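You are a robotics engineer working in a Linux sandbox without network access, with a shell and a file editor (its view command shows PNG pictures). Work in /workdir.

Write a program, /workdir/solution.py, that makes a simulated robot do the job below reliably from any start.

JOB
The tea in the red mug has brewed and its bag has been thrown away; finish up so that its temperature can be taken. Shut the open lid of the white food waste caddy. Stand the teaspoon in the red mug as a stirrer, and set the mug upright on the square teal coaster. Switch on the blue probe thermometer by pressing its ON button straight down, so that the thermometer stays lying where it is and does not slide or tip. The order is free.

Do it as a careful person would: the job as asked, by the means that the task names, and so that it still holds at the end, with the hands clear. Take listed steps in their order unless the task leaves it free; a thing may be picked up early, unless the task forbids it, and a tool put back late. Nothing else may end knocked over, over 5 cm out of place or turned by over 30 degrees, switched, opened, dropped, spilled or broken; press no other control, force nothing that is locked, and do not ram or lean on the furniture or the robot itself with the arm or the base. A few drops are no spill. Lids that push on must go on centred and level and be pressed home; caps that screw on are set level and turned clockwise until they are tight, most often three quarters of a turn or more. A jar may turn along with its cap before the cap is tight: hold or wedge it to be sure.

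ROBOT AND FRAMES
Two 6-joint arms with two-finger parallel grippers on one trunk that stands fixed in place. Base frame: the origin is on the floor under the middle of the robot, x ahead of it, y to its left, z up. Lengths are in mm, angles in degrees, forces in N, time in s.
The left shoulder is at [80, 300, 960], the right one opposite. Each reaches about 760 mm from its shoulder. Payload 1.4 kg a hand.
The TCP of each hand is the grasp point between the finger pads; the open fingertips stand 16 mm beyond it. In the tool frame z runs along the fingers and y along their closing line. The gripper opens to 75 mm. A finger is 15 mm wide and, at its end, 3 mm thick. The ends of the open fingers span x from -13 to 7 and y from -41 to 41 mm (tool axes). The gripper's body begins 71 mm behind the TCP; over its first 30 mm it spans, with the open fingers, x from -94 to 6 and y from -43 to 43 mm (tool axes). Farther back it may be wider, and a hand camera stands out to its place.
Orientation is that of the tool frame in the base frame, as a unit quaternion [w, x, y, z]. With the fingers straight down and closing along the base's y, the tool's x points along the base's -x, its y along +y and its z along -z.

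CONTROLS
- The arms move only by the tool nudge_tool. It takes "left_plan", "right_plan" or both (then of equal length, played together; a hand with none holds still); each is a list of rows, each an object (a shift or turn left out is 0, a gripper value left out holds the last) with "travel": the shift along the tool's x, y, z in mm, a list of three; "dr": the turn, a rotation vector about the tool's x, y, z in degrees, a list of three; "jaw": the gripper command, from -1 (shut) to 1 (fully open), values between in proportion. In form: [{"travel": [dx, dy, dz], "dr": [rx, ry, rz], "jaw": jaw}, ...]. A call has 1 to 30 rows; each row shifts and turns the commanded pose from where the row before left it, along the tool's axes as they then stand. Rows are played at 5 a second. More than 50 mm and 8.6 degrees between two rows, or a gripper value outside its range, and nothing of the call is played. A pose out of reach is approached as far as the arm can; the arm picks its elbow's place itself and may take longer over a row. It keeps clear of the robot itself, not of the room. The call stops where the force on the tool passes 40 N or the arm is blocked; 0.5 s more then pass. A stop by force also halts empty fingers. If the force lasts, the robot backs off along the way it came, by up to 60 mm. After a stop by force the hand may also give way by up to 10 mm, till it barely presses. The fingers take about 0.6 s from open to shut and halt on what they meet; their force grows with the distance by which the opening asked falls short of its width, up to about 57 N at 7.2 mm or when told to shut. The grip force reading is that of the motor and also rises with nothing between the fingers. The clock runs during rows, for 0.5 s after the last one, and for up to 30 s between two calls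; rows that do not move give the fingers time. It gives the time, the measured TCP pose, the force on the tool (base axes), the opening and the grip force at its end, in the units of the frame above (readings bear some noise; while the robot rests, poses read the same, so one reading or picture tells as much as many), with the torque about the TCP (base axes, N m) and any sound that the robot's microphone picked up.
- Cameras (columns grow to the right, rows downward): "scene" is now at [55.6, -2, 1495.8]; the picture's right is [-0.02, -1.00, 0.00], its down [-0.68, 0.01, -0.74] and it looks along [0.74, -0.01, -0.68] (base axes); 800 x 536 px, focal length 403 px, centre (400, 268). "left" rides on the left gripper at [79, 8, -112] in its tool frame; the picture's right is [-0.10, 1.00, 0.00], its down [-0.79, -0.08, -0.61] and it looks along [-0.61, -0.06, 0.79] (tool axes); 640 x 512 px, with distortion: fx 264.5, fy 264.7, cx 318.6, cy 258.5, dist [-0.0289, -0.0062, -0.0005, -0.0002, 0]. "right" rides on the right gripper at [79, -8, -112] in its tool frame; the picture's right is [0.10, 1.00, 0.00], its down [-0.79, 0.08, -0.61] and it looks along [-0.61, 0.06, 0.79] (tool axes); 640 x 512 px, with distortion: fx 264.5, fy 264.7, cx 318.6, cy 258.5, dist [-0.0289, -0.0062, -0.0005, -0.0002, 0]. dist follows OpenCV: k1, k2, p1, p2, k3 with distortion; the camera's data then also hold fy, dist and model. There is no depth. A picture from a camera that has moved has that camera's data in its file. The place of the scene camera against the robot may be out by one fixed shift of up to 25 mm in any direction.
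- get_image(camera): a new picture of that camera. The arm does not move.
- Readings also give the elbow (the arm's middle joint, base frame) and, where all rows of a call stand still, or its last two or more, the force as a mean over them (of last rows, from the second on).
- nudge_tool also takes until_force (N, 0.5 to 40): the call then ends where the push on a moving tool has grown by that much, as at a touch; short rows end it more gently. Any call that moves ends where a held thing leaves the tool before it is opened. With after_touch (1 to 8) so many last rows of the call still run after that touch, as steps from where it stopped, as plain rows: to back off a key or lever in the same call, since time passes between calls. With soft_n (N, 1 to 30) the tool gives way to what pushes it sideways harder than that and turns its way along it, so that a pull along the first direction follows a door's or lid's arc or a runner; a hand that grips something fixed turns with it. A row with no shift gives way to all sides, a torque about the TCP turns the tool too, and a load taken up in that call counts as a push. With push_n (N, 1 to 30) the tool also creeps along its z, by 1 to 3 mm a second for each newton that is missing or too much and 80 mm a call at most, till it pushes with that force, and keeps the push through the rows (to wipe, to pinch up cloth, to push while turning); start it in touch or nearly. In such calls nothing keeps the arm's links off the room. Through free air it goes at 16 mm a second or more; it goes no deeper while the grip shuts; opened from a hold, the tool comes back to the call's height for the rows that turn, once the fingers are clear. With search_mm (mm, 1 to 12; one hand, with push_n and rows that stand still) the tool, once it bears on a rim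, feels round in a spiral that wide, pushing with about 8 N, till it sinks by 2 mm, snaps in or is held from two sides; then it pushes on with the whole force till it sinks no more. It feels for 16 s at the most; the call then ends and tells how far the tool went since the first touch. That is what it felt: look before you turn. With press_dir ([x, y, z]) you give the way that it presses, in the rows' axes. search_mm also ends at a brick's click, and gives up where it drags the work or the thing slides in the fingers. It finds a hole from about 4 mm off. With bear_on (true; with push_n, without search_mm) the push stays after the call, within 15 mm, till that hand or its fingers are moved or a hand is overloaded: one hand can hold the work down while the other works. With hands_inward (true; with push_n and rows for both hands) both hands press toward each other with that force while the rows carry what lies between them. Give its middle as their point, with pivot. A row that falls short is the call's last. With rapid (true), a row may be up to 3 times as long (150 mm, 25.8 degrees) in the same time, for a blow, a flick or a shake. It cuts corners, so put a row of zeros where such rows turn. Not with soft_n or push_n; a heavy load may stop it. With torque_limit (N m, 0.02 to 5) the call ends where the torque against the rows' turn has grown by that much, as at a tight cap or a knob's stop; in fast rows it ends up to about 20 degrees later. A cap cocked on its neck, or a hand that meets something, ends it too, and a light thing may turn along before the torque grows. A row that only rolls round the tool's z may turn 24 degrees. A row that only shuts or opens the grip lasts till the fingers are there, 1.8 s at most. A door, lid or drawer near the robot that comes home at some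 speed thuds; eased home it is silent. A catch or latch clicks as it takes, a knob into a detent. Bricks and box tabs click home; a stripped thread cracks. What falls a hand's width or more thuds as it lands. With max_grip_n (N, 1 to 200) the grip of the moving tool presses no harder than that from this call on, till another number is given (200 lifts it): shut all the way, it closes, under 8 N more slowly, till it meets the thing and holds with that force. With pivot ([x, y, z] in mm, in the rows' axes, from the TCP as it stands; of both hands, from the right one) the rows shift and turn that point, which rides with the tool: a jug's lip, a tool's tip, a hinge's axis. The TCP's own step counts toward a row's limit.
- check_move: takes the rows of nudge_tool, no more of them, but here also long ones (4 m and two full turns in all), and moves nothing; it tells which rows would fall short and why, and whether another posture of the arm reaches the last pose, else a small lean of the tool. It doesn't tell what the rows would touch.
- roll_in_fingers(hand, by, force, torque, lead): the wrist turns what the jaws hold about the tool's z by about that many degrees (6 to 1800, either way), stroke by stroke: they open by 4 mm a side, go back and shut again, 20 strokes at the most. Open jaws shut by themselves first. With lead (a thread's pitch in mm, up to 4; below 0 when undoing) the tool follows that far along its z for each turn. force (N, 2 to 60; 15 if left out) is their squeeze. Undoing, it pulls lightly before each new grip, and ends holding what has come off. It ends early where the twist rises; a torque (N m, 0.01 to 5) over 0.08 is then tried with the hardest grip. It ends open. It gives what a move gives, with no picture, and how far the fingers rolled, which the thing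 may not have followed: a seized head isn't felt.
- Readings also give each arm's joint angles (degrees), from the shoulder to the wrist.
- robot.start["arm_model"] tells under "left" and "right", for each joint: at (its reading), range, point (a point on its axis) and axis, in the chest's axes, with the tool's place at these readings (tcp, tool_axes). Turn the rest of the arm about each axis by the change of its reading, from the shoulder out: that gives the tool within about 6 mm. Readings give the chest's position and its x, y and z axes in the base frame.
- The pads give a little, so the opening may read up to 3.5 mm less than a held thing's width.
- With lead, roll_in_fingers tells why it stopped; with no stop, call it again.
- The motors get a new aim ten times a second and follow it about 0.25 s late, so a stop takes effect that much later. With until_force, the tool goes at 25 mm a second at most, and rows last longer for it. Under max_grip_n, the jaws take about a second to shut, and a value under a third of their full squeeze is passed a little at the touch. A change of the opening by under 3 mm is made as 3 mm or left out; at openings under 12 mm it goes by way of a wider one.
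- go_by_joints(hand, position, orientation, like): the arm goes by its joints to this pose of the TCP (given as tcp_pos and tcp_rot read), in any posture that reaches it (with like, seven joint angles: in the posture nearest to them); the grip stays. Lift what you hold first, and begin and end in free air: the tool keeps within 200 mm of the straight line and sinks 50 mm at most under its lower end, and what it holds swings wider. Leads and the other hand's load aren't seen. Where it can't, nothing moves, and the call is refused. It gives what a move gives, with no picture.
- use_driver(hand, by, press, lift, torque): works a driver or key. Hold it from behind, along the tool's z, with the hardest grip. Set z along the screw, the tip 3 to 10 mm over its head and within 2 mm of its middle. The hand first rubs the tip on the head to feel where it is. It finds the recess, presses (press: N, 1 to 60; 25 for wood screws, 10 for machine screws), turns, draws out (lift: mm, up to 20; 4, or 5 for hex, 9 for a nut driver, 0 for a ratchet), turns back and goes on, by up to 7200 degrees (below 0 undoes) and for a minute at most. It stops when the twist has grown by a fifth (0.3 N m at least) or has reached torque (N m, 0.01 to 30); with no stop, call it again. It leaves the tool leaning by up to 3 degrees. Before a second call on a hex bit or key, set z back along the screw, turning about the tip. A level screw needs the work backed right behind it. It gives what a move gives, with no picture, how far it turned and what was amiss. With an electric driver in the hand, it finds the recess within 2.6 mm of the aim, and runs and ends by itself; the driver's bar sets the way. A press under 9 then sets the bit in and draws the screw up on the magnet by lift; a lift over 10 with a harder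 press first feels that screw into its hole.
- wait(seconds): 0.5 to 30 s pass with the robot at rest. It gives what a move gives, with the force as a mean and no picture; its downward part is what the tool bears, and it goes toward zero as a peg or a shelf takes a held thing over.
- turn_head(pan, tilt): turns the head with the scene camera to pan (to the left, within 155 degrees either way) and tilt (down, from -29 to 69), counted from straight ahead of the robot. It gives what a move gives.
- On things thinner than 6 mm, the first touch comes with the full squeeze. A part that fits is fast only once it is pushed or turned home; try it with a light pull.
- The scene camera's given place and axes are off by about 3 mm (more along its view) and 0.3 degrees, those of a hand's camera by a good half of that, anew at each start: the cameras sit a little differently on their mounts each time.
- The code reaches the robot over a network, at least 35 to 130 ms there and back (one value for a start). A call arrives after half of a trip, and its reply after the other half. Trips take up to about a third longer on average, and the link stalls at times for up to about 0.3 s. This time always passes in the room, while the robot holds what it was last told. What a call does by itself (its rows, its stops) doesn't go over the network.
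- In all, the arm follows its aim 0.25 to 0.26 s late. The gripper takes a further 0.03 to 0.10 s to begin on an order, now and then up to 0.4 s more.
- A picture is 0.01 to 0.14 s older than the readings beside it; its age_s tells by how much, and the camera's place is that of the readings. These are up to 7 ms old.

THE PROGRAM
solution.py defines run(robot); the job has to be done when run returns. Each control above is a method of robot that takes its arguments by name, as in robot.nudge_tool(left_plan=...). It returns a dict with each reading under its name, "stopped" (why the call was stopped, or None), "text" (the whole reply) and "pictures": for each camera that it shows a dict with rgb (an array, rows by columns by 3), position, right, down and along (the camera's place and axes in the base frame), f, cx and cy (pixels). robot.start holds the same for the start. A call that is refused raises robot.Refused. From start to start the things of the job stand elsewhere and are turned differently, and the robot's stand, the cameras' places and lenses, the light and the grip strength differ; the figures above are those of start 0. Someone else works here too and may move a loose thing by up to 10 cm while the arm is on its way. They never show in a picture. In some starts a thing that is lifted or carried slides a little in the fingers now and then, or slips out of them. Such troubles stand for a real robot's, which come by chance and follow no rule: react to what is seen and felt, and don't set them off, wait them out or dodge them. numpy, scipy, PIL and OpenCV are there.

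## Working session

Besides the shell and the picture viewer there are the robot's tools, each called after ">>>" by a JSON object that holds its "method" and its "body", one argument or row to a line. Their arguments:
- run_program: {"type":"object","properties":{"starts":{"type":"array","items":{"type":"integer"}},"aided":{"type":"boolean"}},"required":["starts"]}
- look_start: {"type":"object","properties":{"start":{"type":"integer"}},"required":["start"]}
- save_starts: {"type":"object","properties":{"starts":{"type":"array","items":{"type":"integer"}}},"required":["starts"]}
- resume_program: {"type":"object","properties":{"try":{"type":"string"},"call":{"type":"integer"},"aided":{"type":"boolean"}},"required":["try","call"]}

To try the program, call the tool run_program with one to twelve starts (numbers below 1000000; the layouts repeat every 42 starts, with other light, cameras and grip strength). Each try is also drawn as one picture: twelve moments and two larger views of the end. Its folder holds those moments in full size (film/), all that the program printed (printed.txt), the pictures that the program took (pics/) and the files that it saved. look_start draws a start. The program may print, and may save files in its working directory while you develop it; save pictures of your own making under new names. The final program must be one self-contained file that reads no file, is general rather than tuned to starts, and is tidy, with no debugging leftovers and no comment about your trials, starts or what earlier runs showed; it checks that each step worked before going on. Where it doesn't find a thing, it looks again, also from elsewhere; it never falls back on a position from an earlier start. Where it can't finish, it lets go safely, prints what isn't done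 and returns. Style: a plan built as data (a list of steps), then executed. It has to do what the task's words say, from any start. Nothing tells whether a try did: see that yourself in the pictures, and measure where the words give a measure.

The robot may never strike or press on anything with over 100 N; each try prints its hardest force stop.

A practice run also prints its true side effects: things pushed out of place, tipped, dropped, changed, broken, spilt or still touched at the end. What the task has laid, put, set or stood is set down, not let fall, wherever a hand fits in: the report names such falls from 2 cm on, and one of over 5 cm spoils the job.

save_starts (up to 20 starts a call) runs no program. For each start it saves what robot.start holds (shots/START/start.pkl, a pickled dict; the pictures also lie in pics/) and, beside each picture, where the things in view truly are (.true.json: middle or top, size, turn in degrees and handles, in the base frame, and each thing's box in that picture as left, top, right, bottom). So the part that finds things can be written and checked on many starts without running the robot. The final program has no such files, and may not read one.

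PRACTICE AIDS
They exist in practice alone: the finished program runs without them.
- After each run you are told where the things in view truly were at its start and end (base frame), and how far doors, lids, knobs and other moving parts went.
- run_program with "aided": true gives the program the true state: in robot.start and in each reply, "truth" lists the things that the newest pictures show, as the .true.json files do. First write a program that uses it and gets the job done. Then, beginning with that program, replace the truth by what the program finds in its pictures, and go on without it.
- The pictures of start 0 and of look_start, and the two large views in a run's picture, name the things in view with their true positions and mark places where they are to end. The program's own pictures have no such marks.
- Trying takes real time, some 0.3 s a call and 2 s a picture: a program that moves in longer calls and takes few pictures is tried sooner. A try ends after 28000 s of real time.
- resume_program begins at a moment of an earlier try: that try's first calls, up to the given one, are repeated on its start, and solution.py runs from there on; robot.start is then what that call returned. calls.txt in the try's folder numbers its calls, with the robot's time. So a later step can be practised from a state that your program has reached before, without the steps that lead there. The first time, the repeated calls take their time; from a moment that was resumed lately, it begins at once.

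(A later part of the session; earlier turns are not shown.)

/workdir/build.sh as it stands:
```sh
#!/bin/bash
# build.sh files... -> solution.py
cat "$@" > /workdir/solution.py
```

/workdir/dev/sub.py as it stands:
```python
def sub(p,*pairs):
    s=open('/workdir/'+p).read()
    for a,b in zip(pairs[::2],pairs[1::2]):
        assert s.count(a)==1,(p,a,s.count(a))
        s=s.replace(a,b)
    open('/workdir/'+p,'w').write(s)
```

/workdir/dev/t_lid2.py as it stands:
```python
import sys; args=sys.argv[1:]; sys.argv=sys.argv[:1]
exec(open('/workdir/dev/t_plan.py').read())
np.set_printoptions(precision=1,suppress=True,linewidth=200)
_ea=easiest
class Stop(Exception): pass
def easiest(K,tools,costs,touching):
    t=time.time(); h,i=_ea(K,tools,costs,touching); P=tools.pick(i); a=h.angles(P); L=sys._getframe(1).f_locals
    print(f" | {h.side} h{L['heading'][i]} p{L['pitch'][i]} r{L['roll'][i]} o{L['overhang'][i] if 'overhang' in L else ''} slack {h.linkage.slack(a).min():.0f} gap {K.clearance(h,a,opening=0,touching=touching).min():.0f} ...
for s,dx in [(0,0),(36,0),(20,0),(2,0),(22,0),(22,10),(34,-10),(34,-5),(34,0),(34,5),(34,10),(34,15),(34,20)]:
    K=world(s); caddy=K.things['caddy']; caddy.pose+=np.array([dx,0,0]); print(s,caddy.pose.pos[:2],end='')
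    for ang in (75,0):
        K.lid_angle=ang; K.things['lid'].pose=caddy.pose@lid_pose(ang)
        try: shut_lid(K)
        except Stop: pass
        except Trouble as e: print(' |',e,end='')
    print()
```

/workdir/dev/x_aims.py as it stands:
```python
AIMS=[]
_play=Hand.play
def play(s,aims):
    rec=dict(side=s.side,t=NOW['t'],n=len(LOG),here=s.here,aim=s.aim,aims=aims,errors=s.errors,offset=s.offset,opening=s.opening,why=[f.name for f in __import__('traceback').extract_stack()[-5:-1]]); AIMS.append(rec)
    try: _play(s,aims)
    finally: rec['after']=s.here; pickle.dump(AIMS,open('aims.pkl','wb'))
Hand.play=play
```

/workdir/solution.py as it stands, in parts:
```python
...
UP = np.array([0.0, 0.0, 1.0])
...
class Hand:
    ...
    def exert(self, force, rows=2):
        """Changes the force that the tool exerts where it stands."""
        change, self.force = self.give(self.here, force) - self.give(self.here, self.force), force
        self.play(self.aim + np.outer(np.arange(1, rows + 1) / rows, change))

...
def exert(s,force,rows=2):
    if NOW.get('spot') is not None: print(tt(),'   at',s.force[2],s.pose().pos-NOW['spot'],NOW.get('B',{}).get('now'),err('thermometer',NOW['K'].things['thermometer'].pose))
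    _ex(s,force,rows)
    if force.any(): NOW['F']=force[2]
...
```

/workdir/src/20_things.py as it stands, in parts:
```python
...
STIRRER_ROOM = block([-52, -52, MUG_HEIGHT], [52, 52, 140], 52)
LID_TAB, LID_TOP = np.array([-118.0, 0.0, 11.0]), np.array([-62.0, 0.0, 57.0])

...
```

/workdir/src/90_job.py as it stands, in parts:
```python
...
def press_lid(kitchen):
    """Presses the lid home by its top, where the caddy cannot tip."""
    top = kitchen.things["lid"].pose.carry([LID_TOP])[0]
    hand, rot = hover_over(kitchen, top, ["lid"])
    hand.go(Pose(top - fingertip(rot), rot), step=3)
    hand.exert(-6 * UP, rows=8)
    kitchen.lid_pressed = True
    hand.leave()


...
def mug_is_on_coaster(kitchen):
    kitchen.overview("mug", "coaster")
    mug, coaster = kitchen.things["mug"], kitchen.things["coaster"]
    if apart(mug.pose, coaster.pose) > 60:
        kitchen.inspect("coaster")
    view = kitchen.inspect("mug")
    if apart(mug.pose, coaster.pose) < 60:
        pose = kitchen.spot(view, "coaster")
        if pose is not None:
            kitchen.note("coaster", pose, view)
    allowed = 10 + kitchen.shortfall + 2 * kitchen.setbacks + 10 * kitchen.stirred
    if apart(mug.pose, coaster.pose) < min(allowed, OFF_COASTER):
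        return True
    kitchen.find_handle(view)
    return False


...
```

```bash
cd /workdir && sed -n '/MOVE mug right/,/MOVE spoon/p' runs/036_start34/trace.txt | cut -c1-170 | head -48; echo; grep -B3 -A3 "what looked" runs/036_start80/trace.txt | cut -c1-170
```

```text
 243 MOVE mug right at [-25. -23.  83.] p58 open 32 lifts True -> [ 685. -113.  906.] yaw -105 p58 final True e45/38
 260   #32 track mug r sup 0.82 dz 4 moved 5 err [5, 3, 0] yaw -1 tilt 0/0
 275   #33 hold w 8.8 sup 0.85 shift [-5.  1. -0.] turn [-2.  2. 11.] z 920 err [4, 2, 6] yaw 4 tilt 2/2
 281   #34 hold w 8.8 sup 0.79 shift [-0.  0.  0.] turn [-0.  0.  1.] z 934 err [7, -6, 5] yaw 4 tilt 1/2
 305   #37 inspect mug r sup 0.74 dz -6 moved 9 err [5, 2, 0] yaw 1 tilt 0/0
 305   #37 mug_is_on_coaster coaster S sup 0.96 dz -3 moved 2 err [3, 1, 0] yaw 0 tilt 0/0
 305   handle err [5, 2, 0] yaw 0 tilt 0/0
 305 MOVE mug right at [-25. -23.  83.] p58 open 32 lifts True -> [ 685. -112.  906.] yaw -105 p58 final True e34/39
 310   #38 track coaster r sup 0.91 dz 1 moved 1 err [4, 1, 0] yaw 0 tilt 0/0
 315   #39 track mug r sup 0.84 dz 6 moved 9 err [9, -6, 0] yaw 0 tilt 0/0
 333   #40 hold w 7.9 sup 0.83 shift [-6.  4. -4.] turn [-1.  3. 18.] z 921 err [5, -2, 6] yaw 5 tilt 3/2
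 337   #41 hold w 7.9 sup 0.83 shift [ 0.  0. -0.] turn [-1.  0.  4.] z 921 err [5, -3, 4] yaw 4 tilt 1/0
 361   #44 inspect mug r sup 0.74 dz -6 moved 9 err [5, 2, 0] yaw -0 tilt 0/0
 361   #44 mug_is_on_coaster coaster S sup 0.95 dz -0 moved 0 err [2, 1, 0] yaw 0 tilt 0/0
 361   handle err [5, 2, 0] yaw 0 tilt 0/0
 361 MOVE mug right at [-25. -23.  83.] p58 open 32 lifts True -> [ 686. -112.  906.] yaw -105 p58 final True e34/38
 365   #45 track coaster r sup 0.91 dz 0 moved 1 err [3, 1, 0] yaw 0 tilt 0/0
 374   #46 track mug r sup 0.87 dz 6 moved 6 err [5, -4, 0] yaw 0 tilt 0/0
 392   #47 hold w 8.8 sup 0.85 shift [-5.  2. -1.] turn [-1.  2. 12.] z 926 err [5, -2, 6] yaw 5 tilt 3/3
 396   #48 hold w 8.8 sup 0.81 shift [-0.  0. -0.] turn [-0. -0. -0.] z 922 err [6, -4, 3] yaw 4 tilt 0/1
 420   #51 inspect mug r sup 0.76 dz -6 moved 7 err [5, 2, 0] yaw 0 tilt 0/0
 420   #51 mug_is_on_coaster coaster S sup 0.92 dz -0 moved 1 err [2, 0, 0] yaw 0 tilt 0/0
 433   #53 inspect spoon l sup 0.96 dz 1 moved 0 err [-2, 1, 0] yaw -0 tilt 0/0
 433 MOVE spoon left at [-47.   0.  16.] p30 open 30 lifts True -> [532. 155. 900.] yaw -79 p30 final False e50/49

 251   #34 hold w 7.5 sup 0.85 shift [ 2. -0. -0.] turn [0. 3. 1.] z 929 err [3, -2, 1] yaw 2 tilt 3/1
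 255   #35 hold w 7.5 sup 0.83 shift [-1. -0.  0.] turn [-0. -0. -1.] z 927 err [2, -3, 4] yaw 1 tilt 1/3
 276   #38 inspect spoon r sup 0.80 dz 1 moved 2 err [2, 0, 0] yaw -0 tilt 0/0
While trying to stand the teaspoon in the mug: what looked like the spoon does not from near by
 281   #41 glance spoon S sup 0.66 dz 6 moved 0 err [3, -1, 0] yaw -1 tilt 0/0
 292   #42 inspect spoon r sup 0.86 dz -2 moved 1 err [2, -1, 0] yaw -0 tilt 0/0
 292 MOVE spoon right at [-45.  -0.  16.] p10 open 30 lifts True -> [ 719. -359.  974.] yaw 170 p84 final True e51/72
```

```bash
cd /workdir && python - <<'E'
exec(open('dev/sub.py').read())
sub('src/90_job.py','hand.exert(-6 * UP, rows=8)','hand.exert(-5 * UP, rows=8)','allowed = 10 + kitchen.shortfall','allowed = 12 + kitchen.shortfall')
sub('src/20_things.py','np.array([-62.0, 0.0, 57.0])','np.array([-68.0, 0.0, 57.0])')
E
python dev/t_lid2.py | cut -c1-130 | sed -n '1p;4p;9p;12p'; ./build.sh src/*.py && python -c "import sys; sys.path.insert(0,'.'); import solution" && rm -rf __pycache__ && cp solution.py old/sol_037_clean.py && cp -r src old/src_037; ls runs | sed 's/.*start//' | sort -nu | tr '\n' ' '
```

```text
0 [660. 200.] | left h0 p88 r0 o12 slack 6 gap 41 1.9s | left h-12 p71 r0 o slack 10 gap 49 0.1s
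2 [710. 150.] | left h-8 p100 r0 o12 slack 4 gap 22 1.4s | left h-12 p80 r0 o slack 8 gap 45 0.0s
34 [760. 300.] | left h-8 p108 r60 o12 slack 4 gap 44 1.1s | left h0 p86 r0 o slack 8 gap 51 0.0s
34 [775. 300.] | left h-12 p112 r60 o6 slack 3 gap 35 0.8s | left h0 p89 r0 o slack 7 gap 50 0.0s
0 1 2 3 4 5 6 7 8 9 11 14 17 18 19 20 22 28 29 30 32 33 34 35 36 37 38 39 40 41 43 44 45 46 47 48 49 50 51 52 53 54 55 56 57 58 59 60 61 62 63 64 65 66 67 68 69 70 71 72 73 76 78 80 84 85 86 88 89 90 92 94 103 106 118 128 160 
```

>>> {"method": "run_program", "body": {
  "starts": [4234,4237,4238,4222,4219,4202,4229,4207,4240,4232,4221,4211]
}}

```text
start 4234: the program ran to its end; ended at 423 s after 194 calls; force stops 0; side effects: none; picture: runs/037_start4234/film.png
truly, at the start (base frame, mm): caddy lid middle [808.0, 300.0, 1155.0], turned to 75.0 degrees (shut 0.0, open 75.0); probe thermometer button middle [584.0, -143.0, 918.0], slid to -0.0 (shut 0.0, open 3.0); teaspoon middle [495.0, 5.0, 905.0], turned -81.0 degrees; mug middle [650.0, 52.0, 946.0], turned -46.0 degrees; coaster middle [682.0, -113.0, 903.0], turned 96.0 degrees; probe thermometer middle [552.0, -228.0, 908.0], turned -110.0 degrees; food waste caddy middle [760.0, 300.0, 1008.0], turned -90.0 degrees; cleaning cloth middle [621.0, 615.0, 906.0], its own corners [[593.0, 742.0, 904.0], [558.0, 506.0, 904.0], [561.0, 505.0, 906.0], [595.0, 739.0, 906.0]], 56% lying open
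truly, at the end (base frame, mm): caddy lid middle [760.0, 300.0, 1145.0], turned to -0.0 degrees (shut 0.0, open 75.0); probe thermometer button middle [584.0, -143.0, 918.0], slid to -0.0 (shut 0.0, open 3.0); teaspoon middle [675.0, -105.0, 966.0], turned -40.0 degrees; mug middle [677.0, -128.0, 952.0], turned -106.0 degrees; coaster middle [682.0, -113.0, 903.0], turned 96.0 degrees; probe thermometer middle [552.0, -228.0, 908.0], turned -110.0 degrees; cleaning cloth middle [621.0, 615.0, 906.0], its own corners [[593.0, 742.0, 904.0], [558.0, 506.0, 904.0], [561.0, 505.0, 906.0], [595.0, 739.0, 906.0]], 56% lying open
truly, parts that move: caddy lid turns from 0 (shut) to 75 (open) degrees: 75 at the start, -0 to 75 on the way, -0 at the end; probe thermometer button slides from 0 (shut) to 3 (open) mm: -0 at the start, -0 to 3 on the way, -0 at the end; end cupboard door turns from 0 (shut) to 105 (open) degrees: 0 at the start, 0 to 0 on the way, 0 at the end
The job is done.

start 4237: the program ran to its end; ended at 382 s after 174 calls; force stops 0; side effects: none; picture: runs/037_start4237/film.png
truly, at the start (base frame, mm): caddy lid middle [708.0, 200.0, 1155.0], turned to 75.0 degrees (shut 0.0, open 75.0); probe thermometer button middle [381.0, -103.0, 918.0], slid to -0.0 (shut 0.0, open 3.0); teaspoon middle [501.0, 122.0, 905.0], turned 15.0 degrees; mug middle [539.0, -33.0, 946.0], turned -27.0 degrees; coaster middle [547.0, -269.0, 903.0], turned 96.0 degrees; probe thermometer middle [407.0, -191.0, 908.0], turned -73.0 degrees; cleaning cloth middle [521.0, 515.0, 906.0], its own corners [[493.0, 642.0, 904.0], [458.0, 406.0, 904.0], [461.0, 405.0, 906.0], [495.0, 639.0, 906.0]], 56% lying open; food waste caddy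 middle [660.0, 200.0, 1008.0], turned -90.0 degrees; dishwasher door middle [430.0, 450.0, 520.0], turned to -0.0 degrees (shut 0.0, open 88.0); end cupboard door middle [409.0, -137.0, 511.0], turned to 0.0 degrees (shut 0.0, open 105.0)
truly, at the end (base frame, mm): caddy lid middle [659.0, 200.0, 1145.0], turned to -0.0 degrees (shut 0.0, open 75.0); probe thermometer button middle [381.0, -103.0, 918.0], slid to -0.0 (shut 0.0, open 3.0); teaspoon middle [570.0, -258.0, 973.0], turned -165.0 degrees; mug middle [553.0, -285.0, 952.0], turned -85.0 degrees; coaster middle [547.0, -269.0, 903.0], turned 96.0 degrees; probe thermometer middle [407.0, -191.0, 908.0], turned -73.0 degrees; cleaning cloth middle [521.0, 515.0, 906.0], its own corners [[493.0, 642.0, 904.0], [458.0, 406.0, 904.0], [461.0, 405.0, 906.0], [495.0, 639.0, 906.0]], 56% lying open
truly, parts that move: caddy lid turns from 0 (shut) to 75 (open) degrees: 75 at the start, -0 to 75 on the way, -0 at the end; probe thermometer button slides from 0 (shut) to 3 (open) mm: -0 at the start, -0 to 3 on the way, -0 at the end; dishwasher door turns from 0 (shut) to 88 (open) degrees: -0 at the start, -0 to -0 on the way, -0 at the end; end cupboard door turns from 0 (shut) to 105 (open) degrees: 0 at the start, 0 to 0 on the way, 0 at the end
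While trying to stand the teaspoon in the mug: the spoon is not where it was
The job is done.

start 4238: the program ran to its end; ended at 425 s after 204 calls; force stops 0; side effects: none; picture: runs/037_start4238/film.png
truly, at the start (base frame, mm): caddy lid middle [758.0, 150.0, 1155.0], turned to 75.0 degrees (shut 0.0, open 75.0); probe thermometer button middle [544.0, -221.0, 918.0], slid to -0.0 (shut 0.0, open 3.0); teaspoon middle [510.0, -65.0, 905.0], turned -61.0 degrees; mug middle [665.0, -189.0, 946.0], turned -1.0 degrees; coaster middle [696.0, -352.0, 903.0], turned -120.0 degrees; probe thermometer middle [523.0, -310.0, 908.0], turned -103.0 degrees; cleaning cloth middle [571.0, 465.0, 906.0], its own corners [[543.0, 592.0, 904.0], [508.0, 356.0, 904.0], [511.0, 355.0, 906.0], [545.0, 589.0, 906.0]], 56% lying open; dishwasher door middle [480.0, 400.0, 520.0], turned to -0.0 degrees (shut 0.0, open 88.0); end cupboard door middle [459.0, -187.0, 511.0], turned to 0.0 degrees (shut 0.0, open 105.0); food waste caddy middle [710.0, 150.0, 1008.0], turned -90.0 degrees
truly, at the end (base frame, mm): caddy lid middle [709.0, 150.0, 1145.0], turned to -0.0 degrees (shut 0.0, open 75.0); probe thermometer button middle [544.0, -221.0, 918.0], slid to -0.0 (shut 0.0, open 3.0); teaspoon middle [723.0, -358.0, 973.0], turned 168.0 degrees; mug middle [721.0, -359.0, 952.0], turned -14.0 degrees; coaster middle [696.0, -352.0, 903.0], turned -120.0 degrees; probe thermometer middle [523.0, -310.0, 908.0], turned -103.0 degrees; cleaning cloth middle [571.0, 465.0, 906.0], its own corners [[543.0, 592.0, 904.0], [508.0, 356.0, 904.0], [511.0, 355.0, 906.0], [545.0, 589.0, 906.0]], 56% lying open
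truly, parts that move: caddy lid turns from 0 (shut) to 75 (open) degrees: 75 at the start, -0 to 75 on the way, -0 at the end; probe thermometer button slides from 0 (shut) to 3 (open) mm: -0 at the start, -0 to 3 on the way, -0 at the end; dishwasher door turns from 0 (shut) to 88 (open) degrees: -0 at the start, -0 to -0 on the way, -0 at the end; end cupboard door turns from 0 (shut) to 105 (open) degrees: 0 at the start, 0 to 0 on the way, 0 at the end
The job is done.

start 4222: the program ran to its end; ended at 544 s after 254 calls; force stops 0; side effects: none; picture: runs/037_start4222/film.png
truly, at the start (base frame, mm): caddy lid middle [758.0, 350.0, 1155.0], turned to 75.0 degrees (shut 0.0, open 75.0); probe thermometer button middle [430.0, -108.0, 918.0], slid to -0.0 (shut 0.0, open 3.0); teaspoon middle [600.0, 119.0, 905.0], turned -168.0 degrees; mug middle [728.0, 167.0, 946.0], turned 93.0 degrees; coaster middle [743.0, -64.0, 903.0], turned -55.0 degrees; probe thermometer middle [491.0, -40.0, 908.0], turned 48.0 degrees; food waste caddy middle [710.0, 350.0, 1008.0], turned -90.0 degrees
truly, at the end (base frame, mm): caddy lid middle [709.0, 349.0, 1145.0], turned to -0.0 degrees (shut 0.0, open 75.0); probe thermometer button middle [430.0, -108.0, 918.0], slid to -0.0 (shut 0.0, open 3.0); teaspoon middle [736.0, -70.0, 966.0], turned 22.0 degrees; mug middle [731.0, -54.0, 952.0], turned 141.0 degrees; coaster middle [744.0, -64.0, 903.0], turned -55.0 degrees; probe thermometer middle [491.0, -40.0, 908.0], turned 48.0 degrees; cleaning cloth middle [571.0, 665.0, 906.0], its own corners [[543.0, 792.0, 904.0], [508.0, 556.0, 904.0], [511.0, 555.0, 906.0], [545.0, 789.0, 906.0]], 56% lying open
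truly, parts that move: caddy lid turns from 0 (shut) to 75 (open) degrees: 75 at the start, -0 to 75 on the way, -0 at the end; probe thermometer button slides from 0 (shut) to 3 (open) mm: -0 at the start, -0 to 3 on the way, -0 at the end; end cupboard door turns from 0 (shut) to 105 (open) degrees: 0 at the start, 0 to 0 on the way, 0 at the end
While trying to stand the teaspoon in the mug: the left arm was stopped (stopped in row 7 (left hand): the held thing left the tool; the commanded pose is now the measured one)
The job is done.

start 4219: the program ran to its end; ended at 763 s after 334 calls; force stops 6, the hardest at 40 N; side effects: none; picture: runs/037_start4219/film.png
truly, at the start (base frame, mm): caddy lid middle [758.0, 250.0, 1155.0], turned to 75.0 degrees (shut 0.0, open 75.0); probe thermometer button middle [508.0, -132.0, 918.0], slid to -0.0 (shut 0.0, open 3.0); teaspoon middle [605.0, 71.0, 905.0], turned 160.0 degrees; mug middle [758.0, 44.0, 946.0], turned -58.0 degrees; coaster middle [701.0, -297.0, 903.0], turned 96.0 degrees; probe thermometer middle [507.0, -223.0, 908.0], turned -90.0 degrees; cleaning cloth middle [571.0, 565.0, 906.0], its own corners [[543.0, 692.0, 904.0], [508.0, 456.0, 904.0], [511.0, 455.0, 906.0], [545.0, 689.0, 906.0]], 56% lying open; food waste caddy middle [710.0, 250.0, 1008.0], turned -90.0 degrees
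truly, at the end (base frame, mm): caddy lid middle [710.0, 250.0, 1145.0], turned to -0.0 degrees (shut 0.0, open 75.0); probe thermometer button middle [508.0, -132.0, 918.0], slid to -0.0 (shut 0.0, open 3.0); teaspoon middle [684.0, -292.0, 973.0], turned 0.0 degrees; mug middle [704.0, -312.0, 952.0], turned -89.0 degrees; coaster middle [701.0, -297.0, 903.0], turned 96.0 degrees; probe thermometer middle [507.0, -224.0, 908.0], turned -90.0 degrees; cleaning cloth middle [571.0, 565.0, 906.0], its own corners [[543.0, 692.0, 904.0], [508.0, 456.0, 904.0], [511.0, 455.0, 906.0], [545.0, 689.0, 906.0]], 56% lying open
truly, parts that move: caddy lid turns from 0 (shut) to 75 (open) degrees: 75 at the start, -0 to 75 on the way, -0 at the end; probe thermometer button slides from 0 (shut) to 3 (open) mm: -0 at the start, -0 to 3 on the way, -0 at the end; end cupboard door turns from 0 (shut) to 105 (open) degrees: 0 at the start, 0 to 0 on the way, 0 at the end
While trying to set the mug on the coaster: the left arm was stopped (stopped in row 2 (left hand): the force on the tool passed its limit at 40 N (the readings are from after the stop); the commanded pose is now the measured one)
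While trying to set the mug on the coaster: the left arm was stopped (stopped in row 5 (left hand): the arm was blocked; the commanded pose is now the measured one)
While trying to set the mug on the coaster: the left arm was stopped (stopped in row 6 (left hand): the force on the tool passed its limit at 40 N (the readings are from after the stop); the commanded pose is now the measured one)
While trying to set the mug on the coaster: the left arm was stopped (stopped in row 5 (left hand): the force on the tool passed its limit at 40 N (the readings are from after the stop); the commanded pose is now the measured one)
While withdrawing: the left arm was stopped (stopped in row 3 (left hand): the force on the tool passed its limit at 40 N (the readings are from after the stop); the commanded pose is now the measured one)
The job is done.

start 4202: the program ran to its end; ended at 395 s after 192 calls; force stops 0; side effects: none; picture: runs/037_start4202/film.png
truly, at the start (base frame, mm): caddy lid middle [758.0, 150.0, 1155.0], turned to 75.0 degrees (shut 0.0, open 75.0); probe thermometer button middle [505.0, -184.0, 918.0], slid to -0.0 (shut 0.0, open 3.0); teaspoon middle [526.0, 79.0, 905.0], turned 162.0 degrees; mug middle [534.0, -42.0, 946.0], turned 46.0 degrees; coaster middle [723.0, -271.0, 903.0], turned -129.0 degrees; probe thermometer middle [483.0, -273.0, 908.0], turned -104.0 degrees; cleaning cloth middle [571.0, 465.0, 906.0], its own corners [[543.0, 592.0, 904.0], [508.0, 356.0, 904.0], [511.0, 355.0, 906.0], [545.0, 589.0, 906.0]], 56% lying open; dishwasher door middle [480.0, 400.0, 520.0], turned to -0.0 degrees (shut 0.0, open 88.0); end cupboard door middle [459.0, -187.0, 511.0], turned to 0.0 degrees (shut 0.0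, open 105.0); food waste caddy middle [710.0, 150.0, 1008.0], turned -90.0 degrees
truly, at the end (base frame, mm): caddy lid middle [710.0, 150.0, 1145.0], turned to -0.0 degrees (shut 0.0, open 75.0); probe thermometer button middle [505.0, -184.0, 918.0], slid to -0.0 (shut 0.0, open 3.0); teaspoon middle [715.0, -272.0, 966.0], turned 6.0 degrees; mug middle [743.0, -272.0, 952.0], turned -8.0 degrees; coaster middle [724.0, -271.0, 903.0], turned -129.0 degrees; probe thermometer middle [483.0, -273.0, 908.0], turned -104.0 degrees; cleaning cloth middle [571.0, 465.0, 906.0], its own corners [[543.0, 592.0, 904.0], [508.0, 356.0, 904.0], [511.0, 355.0, 906.0], [545.0, 589.0, 906.0]], 56% lying open
truly, parts that move: caddy lid turns from 0 (shut) to 75 (open) degrees: 75 at the start, -0 to 75 on the way, -0 at the end; probe thermometer button slides from 0 (shut) to 3 (open) mm: -0 at the start, -0 to 3 on the way, -0 at the end; dishwasher door turns from 0 (shut) to 88 (open) degrees: -0 at the start, -0 to -0 on the way, -0 at the end; end cupboard door turns from 0 (shut) to 105 (open) degrees: 0 at the start, 0 to 0 on the way, 0 at the end
While trying to stand the teaspoon in the mug: the left arm was stopped (stopped in row 4 (left hand): the held thing left the tool; the commanded pose is now the measured one)
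The job is done.

start 4229: the program ran to its end; ended at 532 s after 259 calls; force stops 0; side effects: none; picture: runs/037_start4229/film.png
truly, at the start (base frame, mm): caddy lid middle [758.0, 200.0, 1155.0], turned to 75.0 degrees (shut 0.0, open 75.0); probe thermometer button middle [475.0, -94.0, 918.0], slid to -0.0 (shut 0.0, open 3.0); teaspoon middle [549.0, 175.0, 905.0], turned 29.0 degrees; mug middle [724.0, -114.0, 946.0], turned -46.0 degrees; coaster middle [695.0, -267.0, 903.0], turned -124.0 degrees; probe thermometer middle [472.0, -185.0, 908.0], turned -92.0 degrees; cleaning cloth middle [571.0, 515.0, 906.0], its own corners [[543.0, 642.0, 904.0], [508.0, 406.0, 904.0], [511.0, 405.0, 906.0], [545.0, 639.0, 906.0]], 56% lying open; food waste caddy middle [710.0, 200.0, 1008.0], turned -90.0 degrees; dishwasher door middle [480.0, 450.0, 520.0], turned to -0.0 degrees (shut 0.0, open 88.0); end cupboard door middle [459.0, -137.0, 511.0], turned to 0.0 degrees (shut 0.0, open 105.0)
truly, at the end (base frame, mm): caddy lid middle [709.0, 200.0, 1145.0], turned to -0.0 degrees (shut 0.0, open 75.0); probe thermometer button middle [475.0, -94.0, 918.0], slid to -0.0 (shut 0.0, open 3.0); teaspoon middle [719.0, -256.0, 976.0], turned -170.0 degrees; mug middle [703.0, -280.0, 952.0], turned -60.0 degrees; coaster middle [695.0, -267.0, 903.0], turned -124.0 degrees; probe thermometer middle [472.0, -185.0, 908.0], turned -92.0 degrees; cleaning cloth middle [571.0, 515.0, 906.0], its own corners [[543.0, 642.0, 904.0], [508.0, 406.0, 904.0], [511.0, 405.0, 906.0], [545.0, 639.0, 906.0]], 56% lying open
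truly, parts that move: caddy lid turns from 0 (shut) to 75 (open) degrees: 75 at the start, -0 to 75 on the way, -0 at the end; probe thermometer button slides from 0 (shut) to 3 (open) mm: -0 at the start, -0 to 3 on the way, -0 at the end; dishwasher door turns from 0 (shut) to 88 (open) degrees: -0 at the start, -0 to -0 on the way, -0 at the end; end cupboard door turns from 0 (shut) to 105 (open) degrees: 0 at the start, 0 to 0 on the way, 0 at the end
The job is done.

start 4207: the program ran to its end; ended at 458 s after 200 calls; force stops 0; side effects: none; picture: runs/037_start4207/film.png
truly, at the start (base frame, mm): caddy lid middle [758.0, 250.0, 1155.0], turned to 75.0 degrees (shut 0.0, open 75.0); probe thermometer button middle [538.0, -48.0, 918.0], slid to -0.0 (shut 0.0, open 3.0); teaspoon middle [453.0, 20.0, 905.0], turned 120.0 degrees; mug middle [710.0, 94.0, 946.0], turned -176.0 degrees; coaster middle [699.0, -172.0, 903.0], turned 59.0 degrees; probe thermometer middle [541.0, -139.0, 908.0], turned -88.0 degrees; cleaning cloth middle [571.0, 565.0, 906.0], its own corners [[543.0, 692.0, 904.0], [508.0, 456.0, 904.0], [511.0, 455.0, 906.0], [545.0, 689.0, 906.0]], 56% lying open; food waste caddy middle [710.0, 250.0, 1008.0], turned -90.0 degrees; dishwasher door middle [480.0, 500.0, 520.0], turned to -0.0 degrees (shut 0.0, open 88.0)
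truly, at the end (base frame, mm): caddy lid middle [709.0, 250.0, 1145.0], turned to -0.0 degrees (shut 0.0, open 75.0); probe thermometer button middle [538.0, -48.0, 918.0], slid to -0.0 (shut 0.0, open 3.0); teaspoon middle [721.0, -158.0, 976.0], turned -152.0 degrees; mug middle [699.0, -152.0, 952.0], turned 85.0 degrees; coaster middle [699.0, -172.0, 903.0], turned 59.0 degrees; probe thermometer middle [541.0, -139.0, 908.0], turned -88.0 degrees; cleaning cloth middle [571.0, 565.0, 906.0], its own corners [[543.0, 692.0, 904.0], [508.0, 456.0, 904.0], [511.0, 455.0, 906.0], [545.0, 689.0, 906.0]], 56% lying open
truly, parts that move: caddy lid turns from 0 (shut) to 75 (open) degrees: 75 at the start, -0 to 75 on the way, -0 at the end; probe thermometer button slides from 0 (shut) to 3 (open) mm: -0 at the start, -0 to 3 on the way, -0 at the end; dishwasher door turns from 0 (shut) to 88 (open) degrees: -0 at the start, -0 to -0 on the way, -0 at the end; end cupboard door turns from 0 (shut) to 105 (open) degrees: 0 at the start, 0 to 0 on the way, 0 at the end
The job is done.

start 4240: the program ran to its end; ended at 453 s after 207 calls; force stops 0; side effects: none; picture: runs/037_start4240/film.png
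truly, at the start (base frame, mm): caddy lid middle [758.0, 200.0, 1155.0], turned to 75.0 degrees (shut 0.0, open 75.0); probe thermometer button middle [432.0, -169.0, 918.0], slid to -0.0 (shut 0.0, open 3.0); teaspoon middle [507.0, -1.0, 905.0], turned -120.0 degrees; mug middle [732.0, -64.0, 946.0], turned -178.0 degrees; coaster middle [621.0, -286.0, 903.0], turned 40.0 degrees; probe thermometer middle [523.0, -169.0, 908.0], turned 0.0 degrees; cleaning cloth middle [571.0, 515.0, 906.0], its own corners [[543.0, 642.0, 904.0], [508.0, 406.0, 904.0], [511.0, 405.0, 906.0], [545.0, 639.0, 906.0]], 56% lying open; dishwasher door middle [480.0, 450.0, 520.0], turned to -0.0 degrees (shut 0.0, open 88.0); food waste caddy middle [710.0, 200.0, 1008.0], turned -90.0 degrees; end cupboard door middle [459.0, -137.0, 511.0], turned to 0.0 degrees (shut 0.0, open 105.0)
truly, at the end (base frame, mm): caddy lid middle [709.0, 200.0, 1145.0], turned to -0.0 degrees (shut 0.0, open 75.0); probe thermometer button middle [432.0, -169.0, 918.0], slid to -0.0 (shut 0.0, open 3.0); teaspoon middle [643.0, -277.0, 976.0], turned -162.0 degrees; mug middle [599.0, -280.0, 952.0], turned 171.0 degrees; coaster middle [621.0, -286.0, 903.0], turned 40.0 degrees; probe thermometer middle [523.0, -169.0, 908.0], turned 0.0 degrees; cleaning cloth middle [571.0, 515.0, 906.0], its own corners [[543.0, 642.0, 904.0], [508.0, 406.0, 904.0], [511.0, 405.0, 906.0], [545.0, 639.0, 906.0]], 56% lying open
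truly, parts that move: caddy lid turns from 0 (shut) to 75 (open) degrees: 75 at the start, -0 to 75 on the way, -0 at the end; probe thermometer button slides from 0 (shut) to 3 (open) mm: -0 at the start, -0 to 3 on the way, -0 at the end; dishwasher door turns from 0 (shut) to 88 (open) degrees: -0 at the start, -0 to -0 on the way, -0 at the end; end cupboard door turns from 0 (shut) to 105 (open) degrees: 0 at the start, 0 to 0 on the way, 0 at the end
While trying to stand the teaspoon in the mug: the spoon is not where it was
The job is done.

start 4232: the program ran to its end; ended at 548 s after 279 calls; force stops 0; side effects: none; picture: runs/037_start4232/film.png
truly, at the start (base frame, mm): caddy lid middle [708.0, 200.0, 1155.0], turned to 75.0 degrees (shut 0.0, open 75.0); probe thermometer button middle [462.0, -82.0, 918.0], slid to -0.0 (shut 0.0, open 3.0); teaspoon middle [460.0, 49.0, 905.0], turned 22.0 degrees; mug middle [670.0, 5.0, 946.0], turned -74.0 degrees; coaster middle [693.0, -205.0, 903.0], turned 140.0 degrees; probe thermometer middle [452.0, -173.0, 908.0], turned -96.0 degrees; cleaning cloth middle [521.0, 515.0, 906.0], its own corners [[493.0, 642.0, 904.0], [458.0, 406.0, 904.0], [461.0, 405.0, 906.0], [495.0, 639.0, 906.0]], 56% lying open; food waste caddy middle [660.0, 200.0, 1008.0], turned -90.0 degrees; dishwasher door middle [430.0, 450.0, 520.0], turned to -0.0 degrees (shut 0.0, open 88.0); end cupboard door middle [409.0, -137.0, 511.0], turned to 0.0 degrees (shut 0.0, open 105.0)
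truly, at the end (base frame, mm): caddy lid middle [659.0, 200.0, 1145.0], turned to -0.0 degrees (shut 0.0, open 75.0); probe thermometer button middle [462.0, -82.0, 918.0], slid to -0.0 (shut 0.0, open 3.0); teaspoon middle [675.0, -206.0, 972.0], turned 10.0 degrees; mug middle [691.0, -221.0, 952.0], turned -99.0 degrees; coaster middle [693.0, -205.0, 903.0], turned 140.0 degrees; probe thermometer middle [452.0, -173.0, 908.0], turned -96.0 degrees; cleaning cloth middle [521.0, 515.0, 906.0], its own corners [[493.0, 642.0, 904.0], [458.0, 406.0, 904.0], [461.0, 405.0, 906.0], [495.0, 639.0, 906.0]], 56% lying open
truly, parts that move: caddy lid turns from 0 (shut) to 75 (open) degrees: 75 at the start, -0 to 75 on the way, -0 at the end; probe thermometer button slides from 0 (shut) to 3 (open) mm: -0 at the start, -0 to 3 on the way, -0 at the end; dishwasher door turns from 0 (shut) to 88 (open) degrees: -0 at the start, -0 to -0 on the way, -0 at the end; end cupboard door turns from 0 (shut) to 105 (open) degrees: 0 at the start, 0 to 0 on the way, 0 at the end
While trying to stand the teaspoon in the mug: the right arm was stopped (stopped in row 9 (right hand): the held thing left the tool; the commanded pose is now the measured one)
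The job is done.

start 4221: the program ran to its end; ended at 378 s after 182 calls; force stops 0; side effects: none; picture: runs/037_start4221/film.png
truly, at the start (base frame, mm): caddy lid middle [708.0, 200.0, 1155.0], turned to 75.0 degrees (shut 0.0, open 75.0); probe thermometer button middle [452.0, -140.0, 918.0], slid to -0.0 (shut 0.0, open 3.0); teaspoon middle [493.0, 74.0, 905.0], turned -17.0 degrees; mug middle [644.0, -60.0, 946.0], turned 8.0 degrees; coaster middle [617.0, -244.0, 903.0], turned -155.0 degrees; probe thermometer middle [476.0, -228.0, 908.0], turned -75.0 degrees; cleaning cloth middle [521.0, 515.0, 906.0], its own corners [[493.0, 642.0, 904.0], [458.0, 406.0, 904.0], [461.0, 405.0, 906.0], [495.0, 639.0, 906.0]], 56% lying open; food waste caddy middle [660.0, 200.0, 1008.0], turned -90.0 degrees; dishwasher door middle [430.0, 450.0, 520.0], turned to -0.0 degrees (shut 0.0, open 88.0); end cupboard door middle [409.0, -137.0, 511.0], turned to 0.0 degrees (shut 0.0, open 105.0)
truly, at the end (base frame, mm): caddy lid middle [659.0, 200.0, 1145.0], turned to -0.0 degrees (shut 0.0, open 75.0); probe thermometer button middle [452.0, -140.0, 918.0], slid to -0.0 (shut 0.0, open 3.0); teaspoon middle [605.0, -247.0, 970.0], turned 15.0 degrees; mug middle [639.0, -245.0, 952.0], turned -6.0 degrees; coaster middle [617.0, -244.0, 903.0], turned -155.0 degrees; probe thermometer middle [476.0, -228.0, 908.0], turned -75.0 degrees; cleaning cloth middle [521.0, 515.0, 906.0], its own corners [[493.0, 642.0, 904.0], [458.0, 406.0, 904.0], [461.0, 405.0, 906.0], [495.0, 639.0, 906.0]], 56% lying open
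truly, parts that move: caddy lid turns from 0 (shut) to 75 (open) degrees: 75 at the start, -0 to 75 on the way, -0 at the end; probe thermometer button slides from 0 (shut) to 3 (open) mm: -0 at the start, -0 to 3 on the way, -0 at the end; dishwasher door turns from 0 (shut) to 88 (open) degrees: -0 at the start, -0 to -0 on the way, -0 at the end; end cupboard door turns from 0 (shut) to 105 (open) degrees: 0 at the start, 0 to 0 on the way, 0 at the end
The job is done.

start 4211: the program ran to its end; ended at 295 s after 129 calls; force stops 0; side effects: none; picture: runs/037_start4211/film.png
truly, at the start (base frame, mm): caddy lid middle [708.0, 0.0, 1155.0], turned to 75.0 degrees (shut 0.0, open 75.0); teaspoon middle [426.0, -104.0, 905.0], turned 89.0 degrees; mug middle [584.0, -193.0, 946.0], turned -1.0 degrees; coaster middle [723.0, -272.0, 903.0], turned -97.0 degrees; probe thermometer middle [486.0, -436.0, 908.0], turned -123.0 degrees; cleaning cloth middle [521.0, 315.0, 906.0], its own corners [[493.0, 442.0, 904.0], [458.0, 206.0, 904.0], [461.0, 205.0, 906.0], [495.0, 439.0, 906.0]], 56% lying open; dishwasher door middle [430.0, 250.0, 520.0], turned to -0.0 degrees (shut 0.0, open 88.0); end cupboard door middle [409.0, -337.0, 511.0], turned to 0.0 degrees (shut 0.0, open 105.0); dish cloth middle [732.0, 398.0, 905.0], its own corners [[622.0, 503.0, 906.0], [635.0, 286.0, 904.0], [835.0, 297.0, 906.0], [822.0, 513.0, 904.0]], 100% lying open
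truly, at the end (base frame, mm): caddy lid middle [659.0, 1.0, 1145.0], turned to -0.0 degrees (shut 0.0, open 75.0); probe thermometer button middle [536.0, -359.0, 918.0], slid to -0.0 (shut 0.0, open 3.0); teaspoon middle [426.0, -104.0, 905.0], turned 89.0 degrees; mug middle [742.0, -280.0, 952.0], turned -37.0 degrees; coaster middle [723.0, -272.0, 903.0], turned -97.0 degrees; probe thermometer middle [486.0, -436.0, 908.0], turned -123.0 degrees; cleaning cloth middle [521.0, 315.0, 906.0], its own corners [[493.0, 442.0, 904.0], [458.0, 206.0, 904.0], [461.0, 205.0, 906.0], [495.0, 439.0, 906.0]], 56% lying open
truly, parts that move: caddy lid turns from 0 (shut) to 75 (open) degrees: 75 at the start, -0 to 75 on the way, -0 at the end; dishwasher door turns from 0 (shut) to 88 (open) degrees: -0 at the start, -0 to -0 on the way, -0 at the end; end cupboard door turns from 0 (shut) to 105 (open) degrees: 0 at the start, 0 to 0 on the way, 0 at the end; probe thermometer button slides from 0 (shut) to 3 (open) mm: -0 at the start, -0 to 2.6 on the way, -0 at the end
While trying to find the teaspoon: what looked like the spoon does not from near by
While trying to stand the teaspoon in the mug: what looked like the spoon does not from near by
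The job is done.
```

```bash
cd /workdir && cmp solution.py old/sol_037_clean.py && ls runs/037_start4211/pics/*.png | xargs -n1 basename | tr '\n' ' '; echo; cat runs/037_start4211/printed.txt
```

```text
000_left.png 000_right.png 000_scene.png 003_left.png 006_left.png 008_left.png 014_right.png 016_right.png 019_right.png 022_scene.png 023_scene.png 024_scene.png 025_scene.png 026_scene.png 027_scene.png 028_scene.png 031_left.png 035_left.png 048_scene.png 051_left.png 060_scene.png 063_left.png 065_scene.png 068_right.png 070_scene.png 072_left.png 076_right.png 079_scene.png 081_right.png 084_right.png 086_right.png 090_right.png 103_right.png 106_right.png 107_scene.png 116_scene.png 118_right.png 120_scene.png 122_right.png 124_scene.png 125_scene.png 126_scene.png 128_right.png 130_scene.png 132_right.png 135_right.png 153_scene.png 
While trying to find the teaspoon: what looked like the spoon does not from near by
While trying to stand the teaspoon in the mug: what looked like the spoon does not from near by
The job is done.
```

View /workdir/runs/037_start4211/film.png

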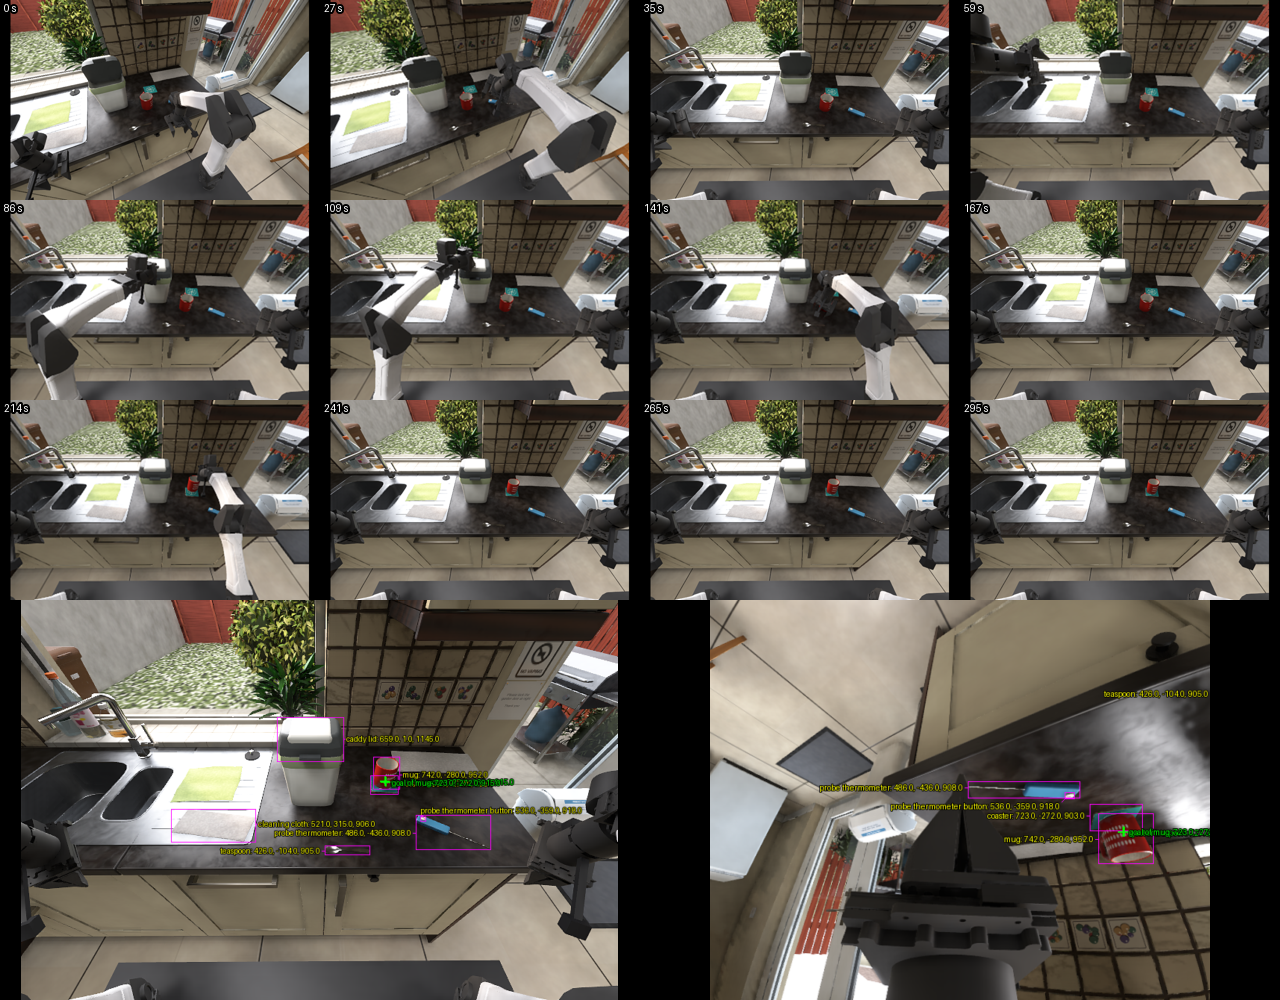

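View /workdir/runs/037_start4219/film.png

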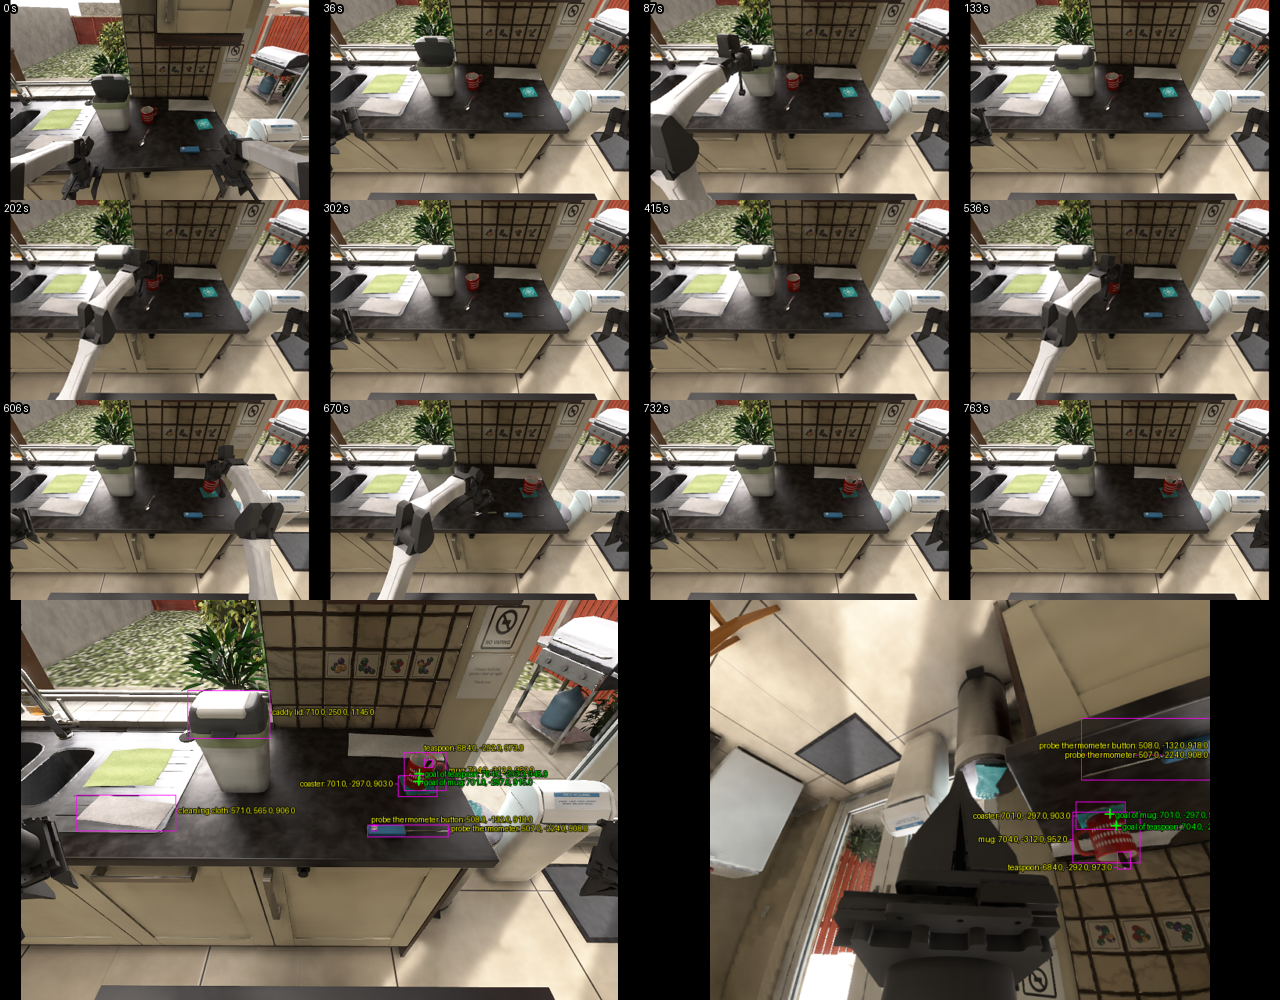

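```bash
cd /workdir && python - <<'E'
import cv2,numpy as np
ims=[]
for n in ['068_right','076_right','122_right','128_right','126_scene']:
    im=cv2.imread(f'runs/037_start4211/pics/{n}.png')
    if 'scene' in n: im=cv2.resize(im[150:342,300:540],(640,512),interpolation=cv2.INTER_CUBIC)
    im=(255*(im/255.)**.75).astype(np.uint8); cv2.putText(im,n,(4,16),0,.6,(0,255,0),2); ims.append(im)
ims.append(ims[0]*0)
cv2.imwrite('/tmp/s.png',cv2.resize(np.vstack([np.hstack(ims[:3]),np.hstack(ims[3:])]),None,fx=.85,fy=.85,interpolation=cv2.INTER_AREA))
E
./build.sh src/*.py dev/common.py dev/trace.py dev/x_aims.py
```

```text
(no output)
```

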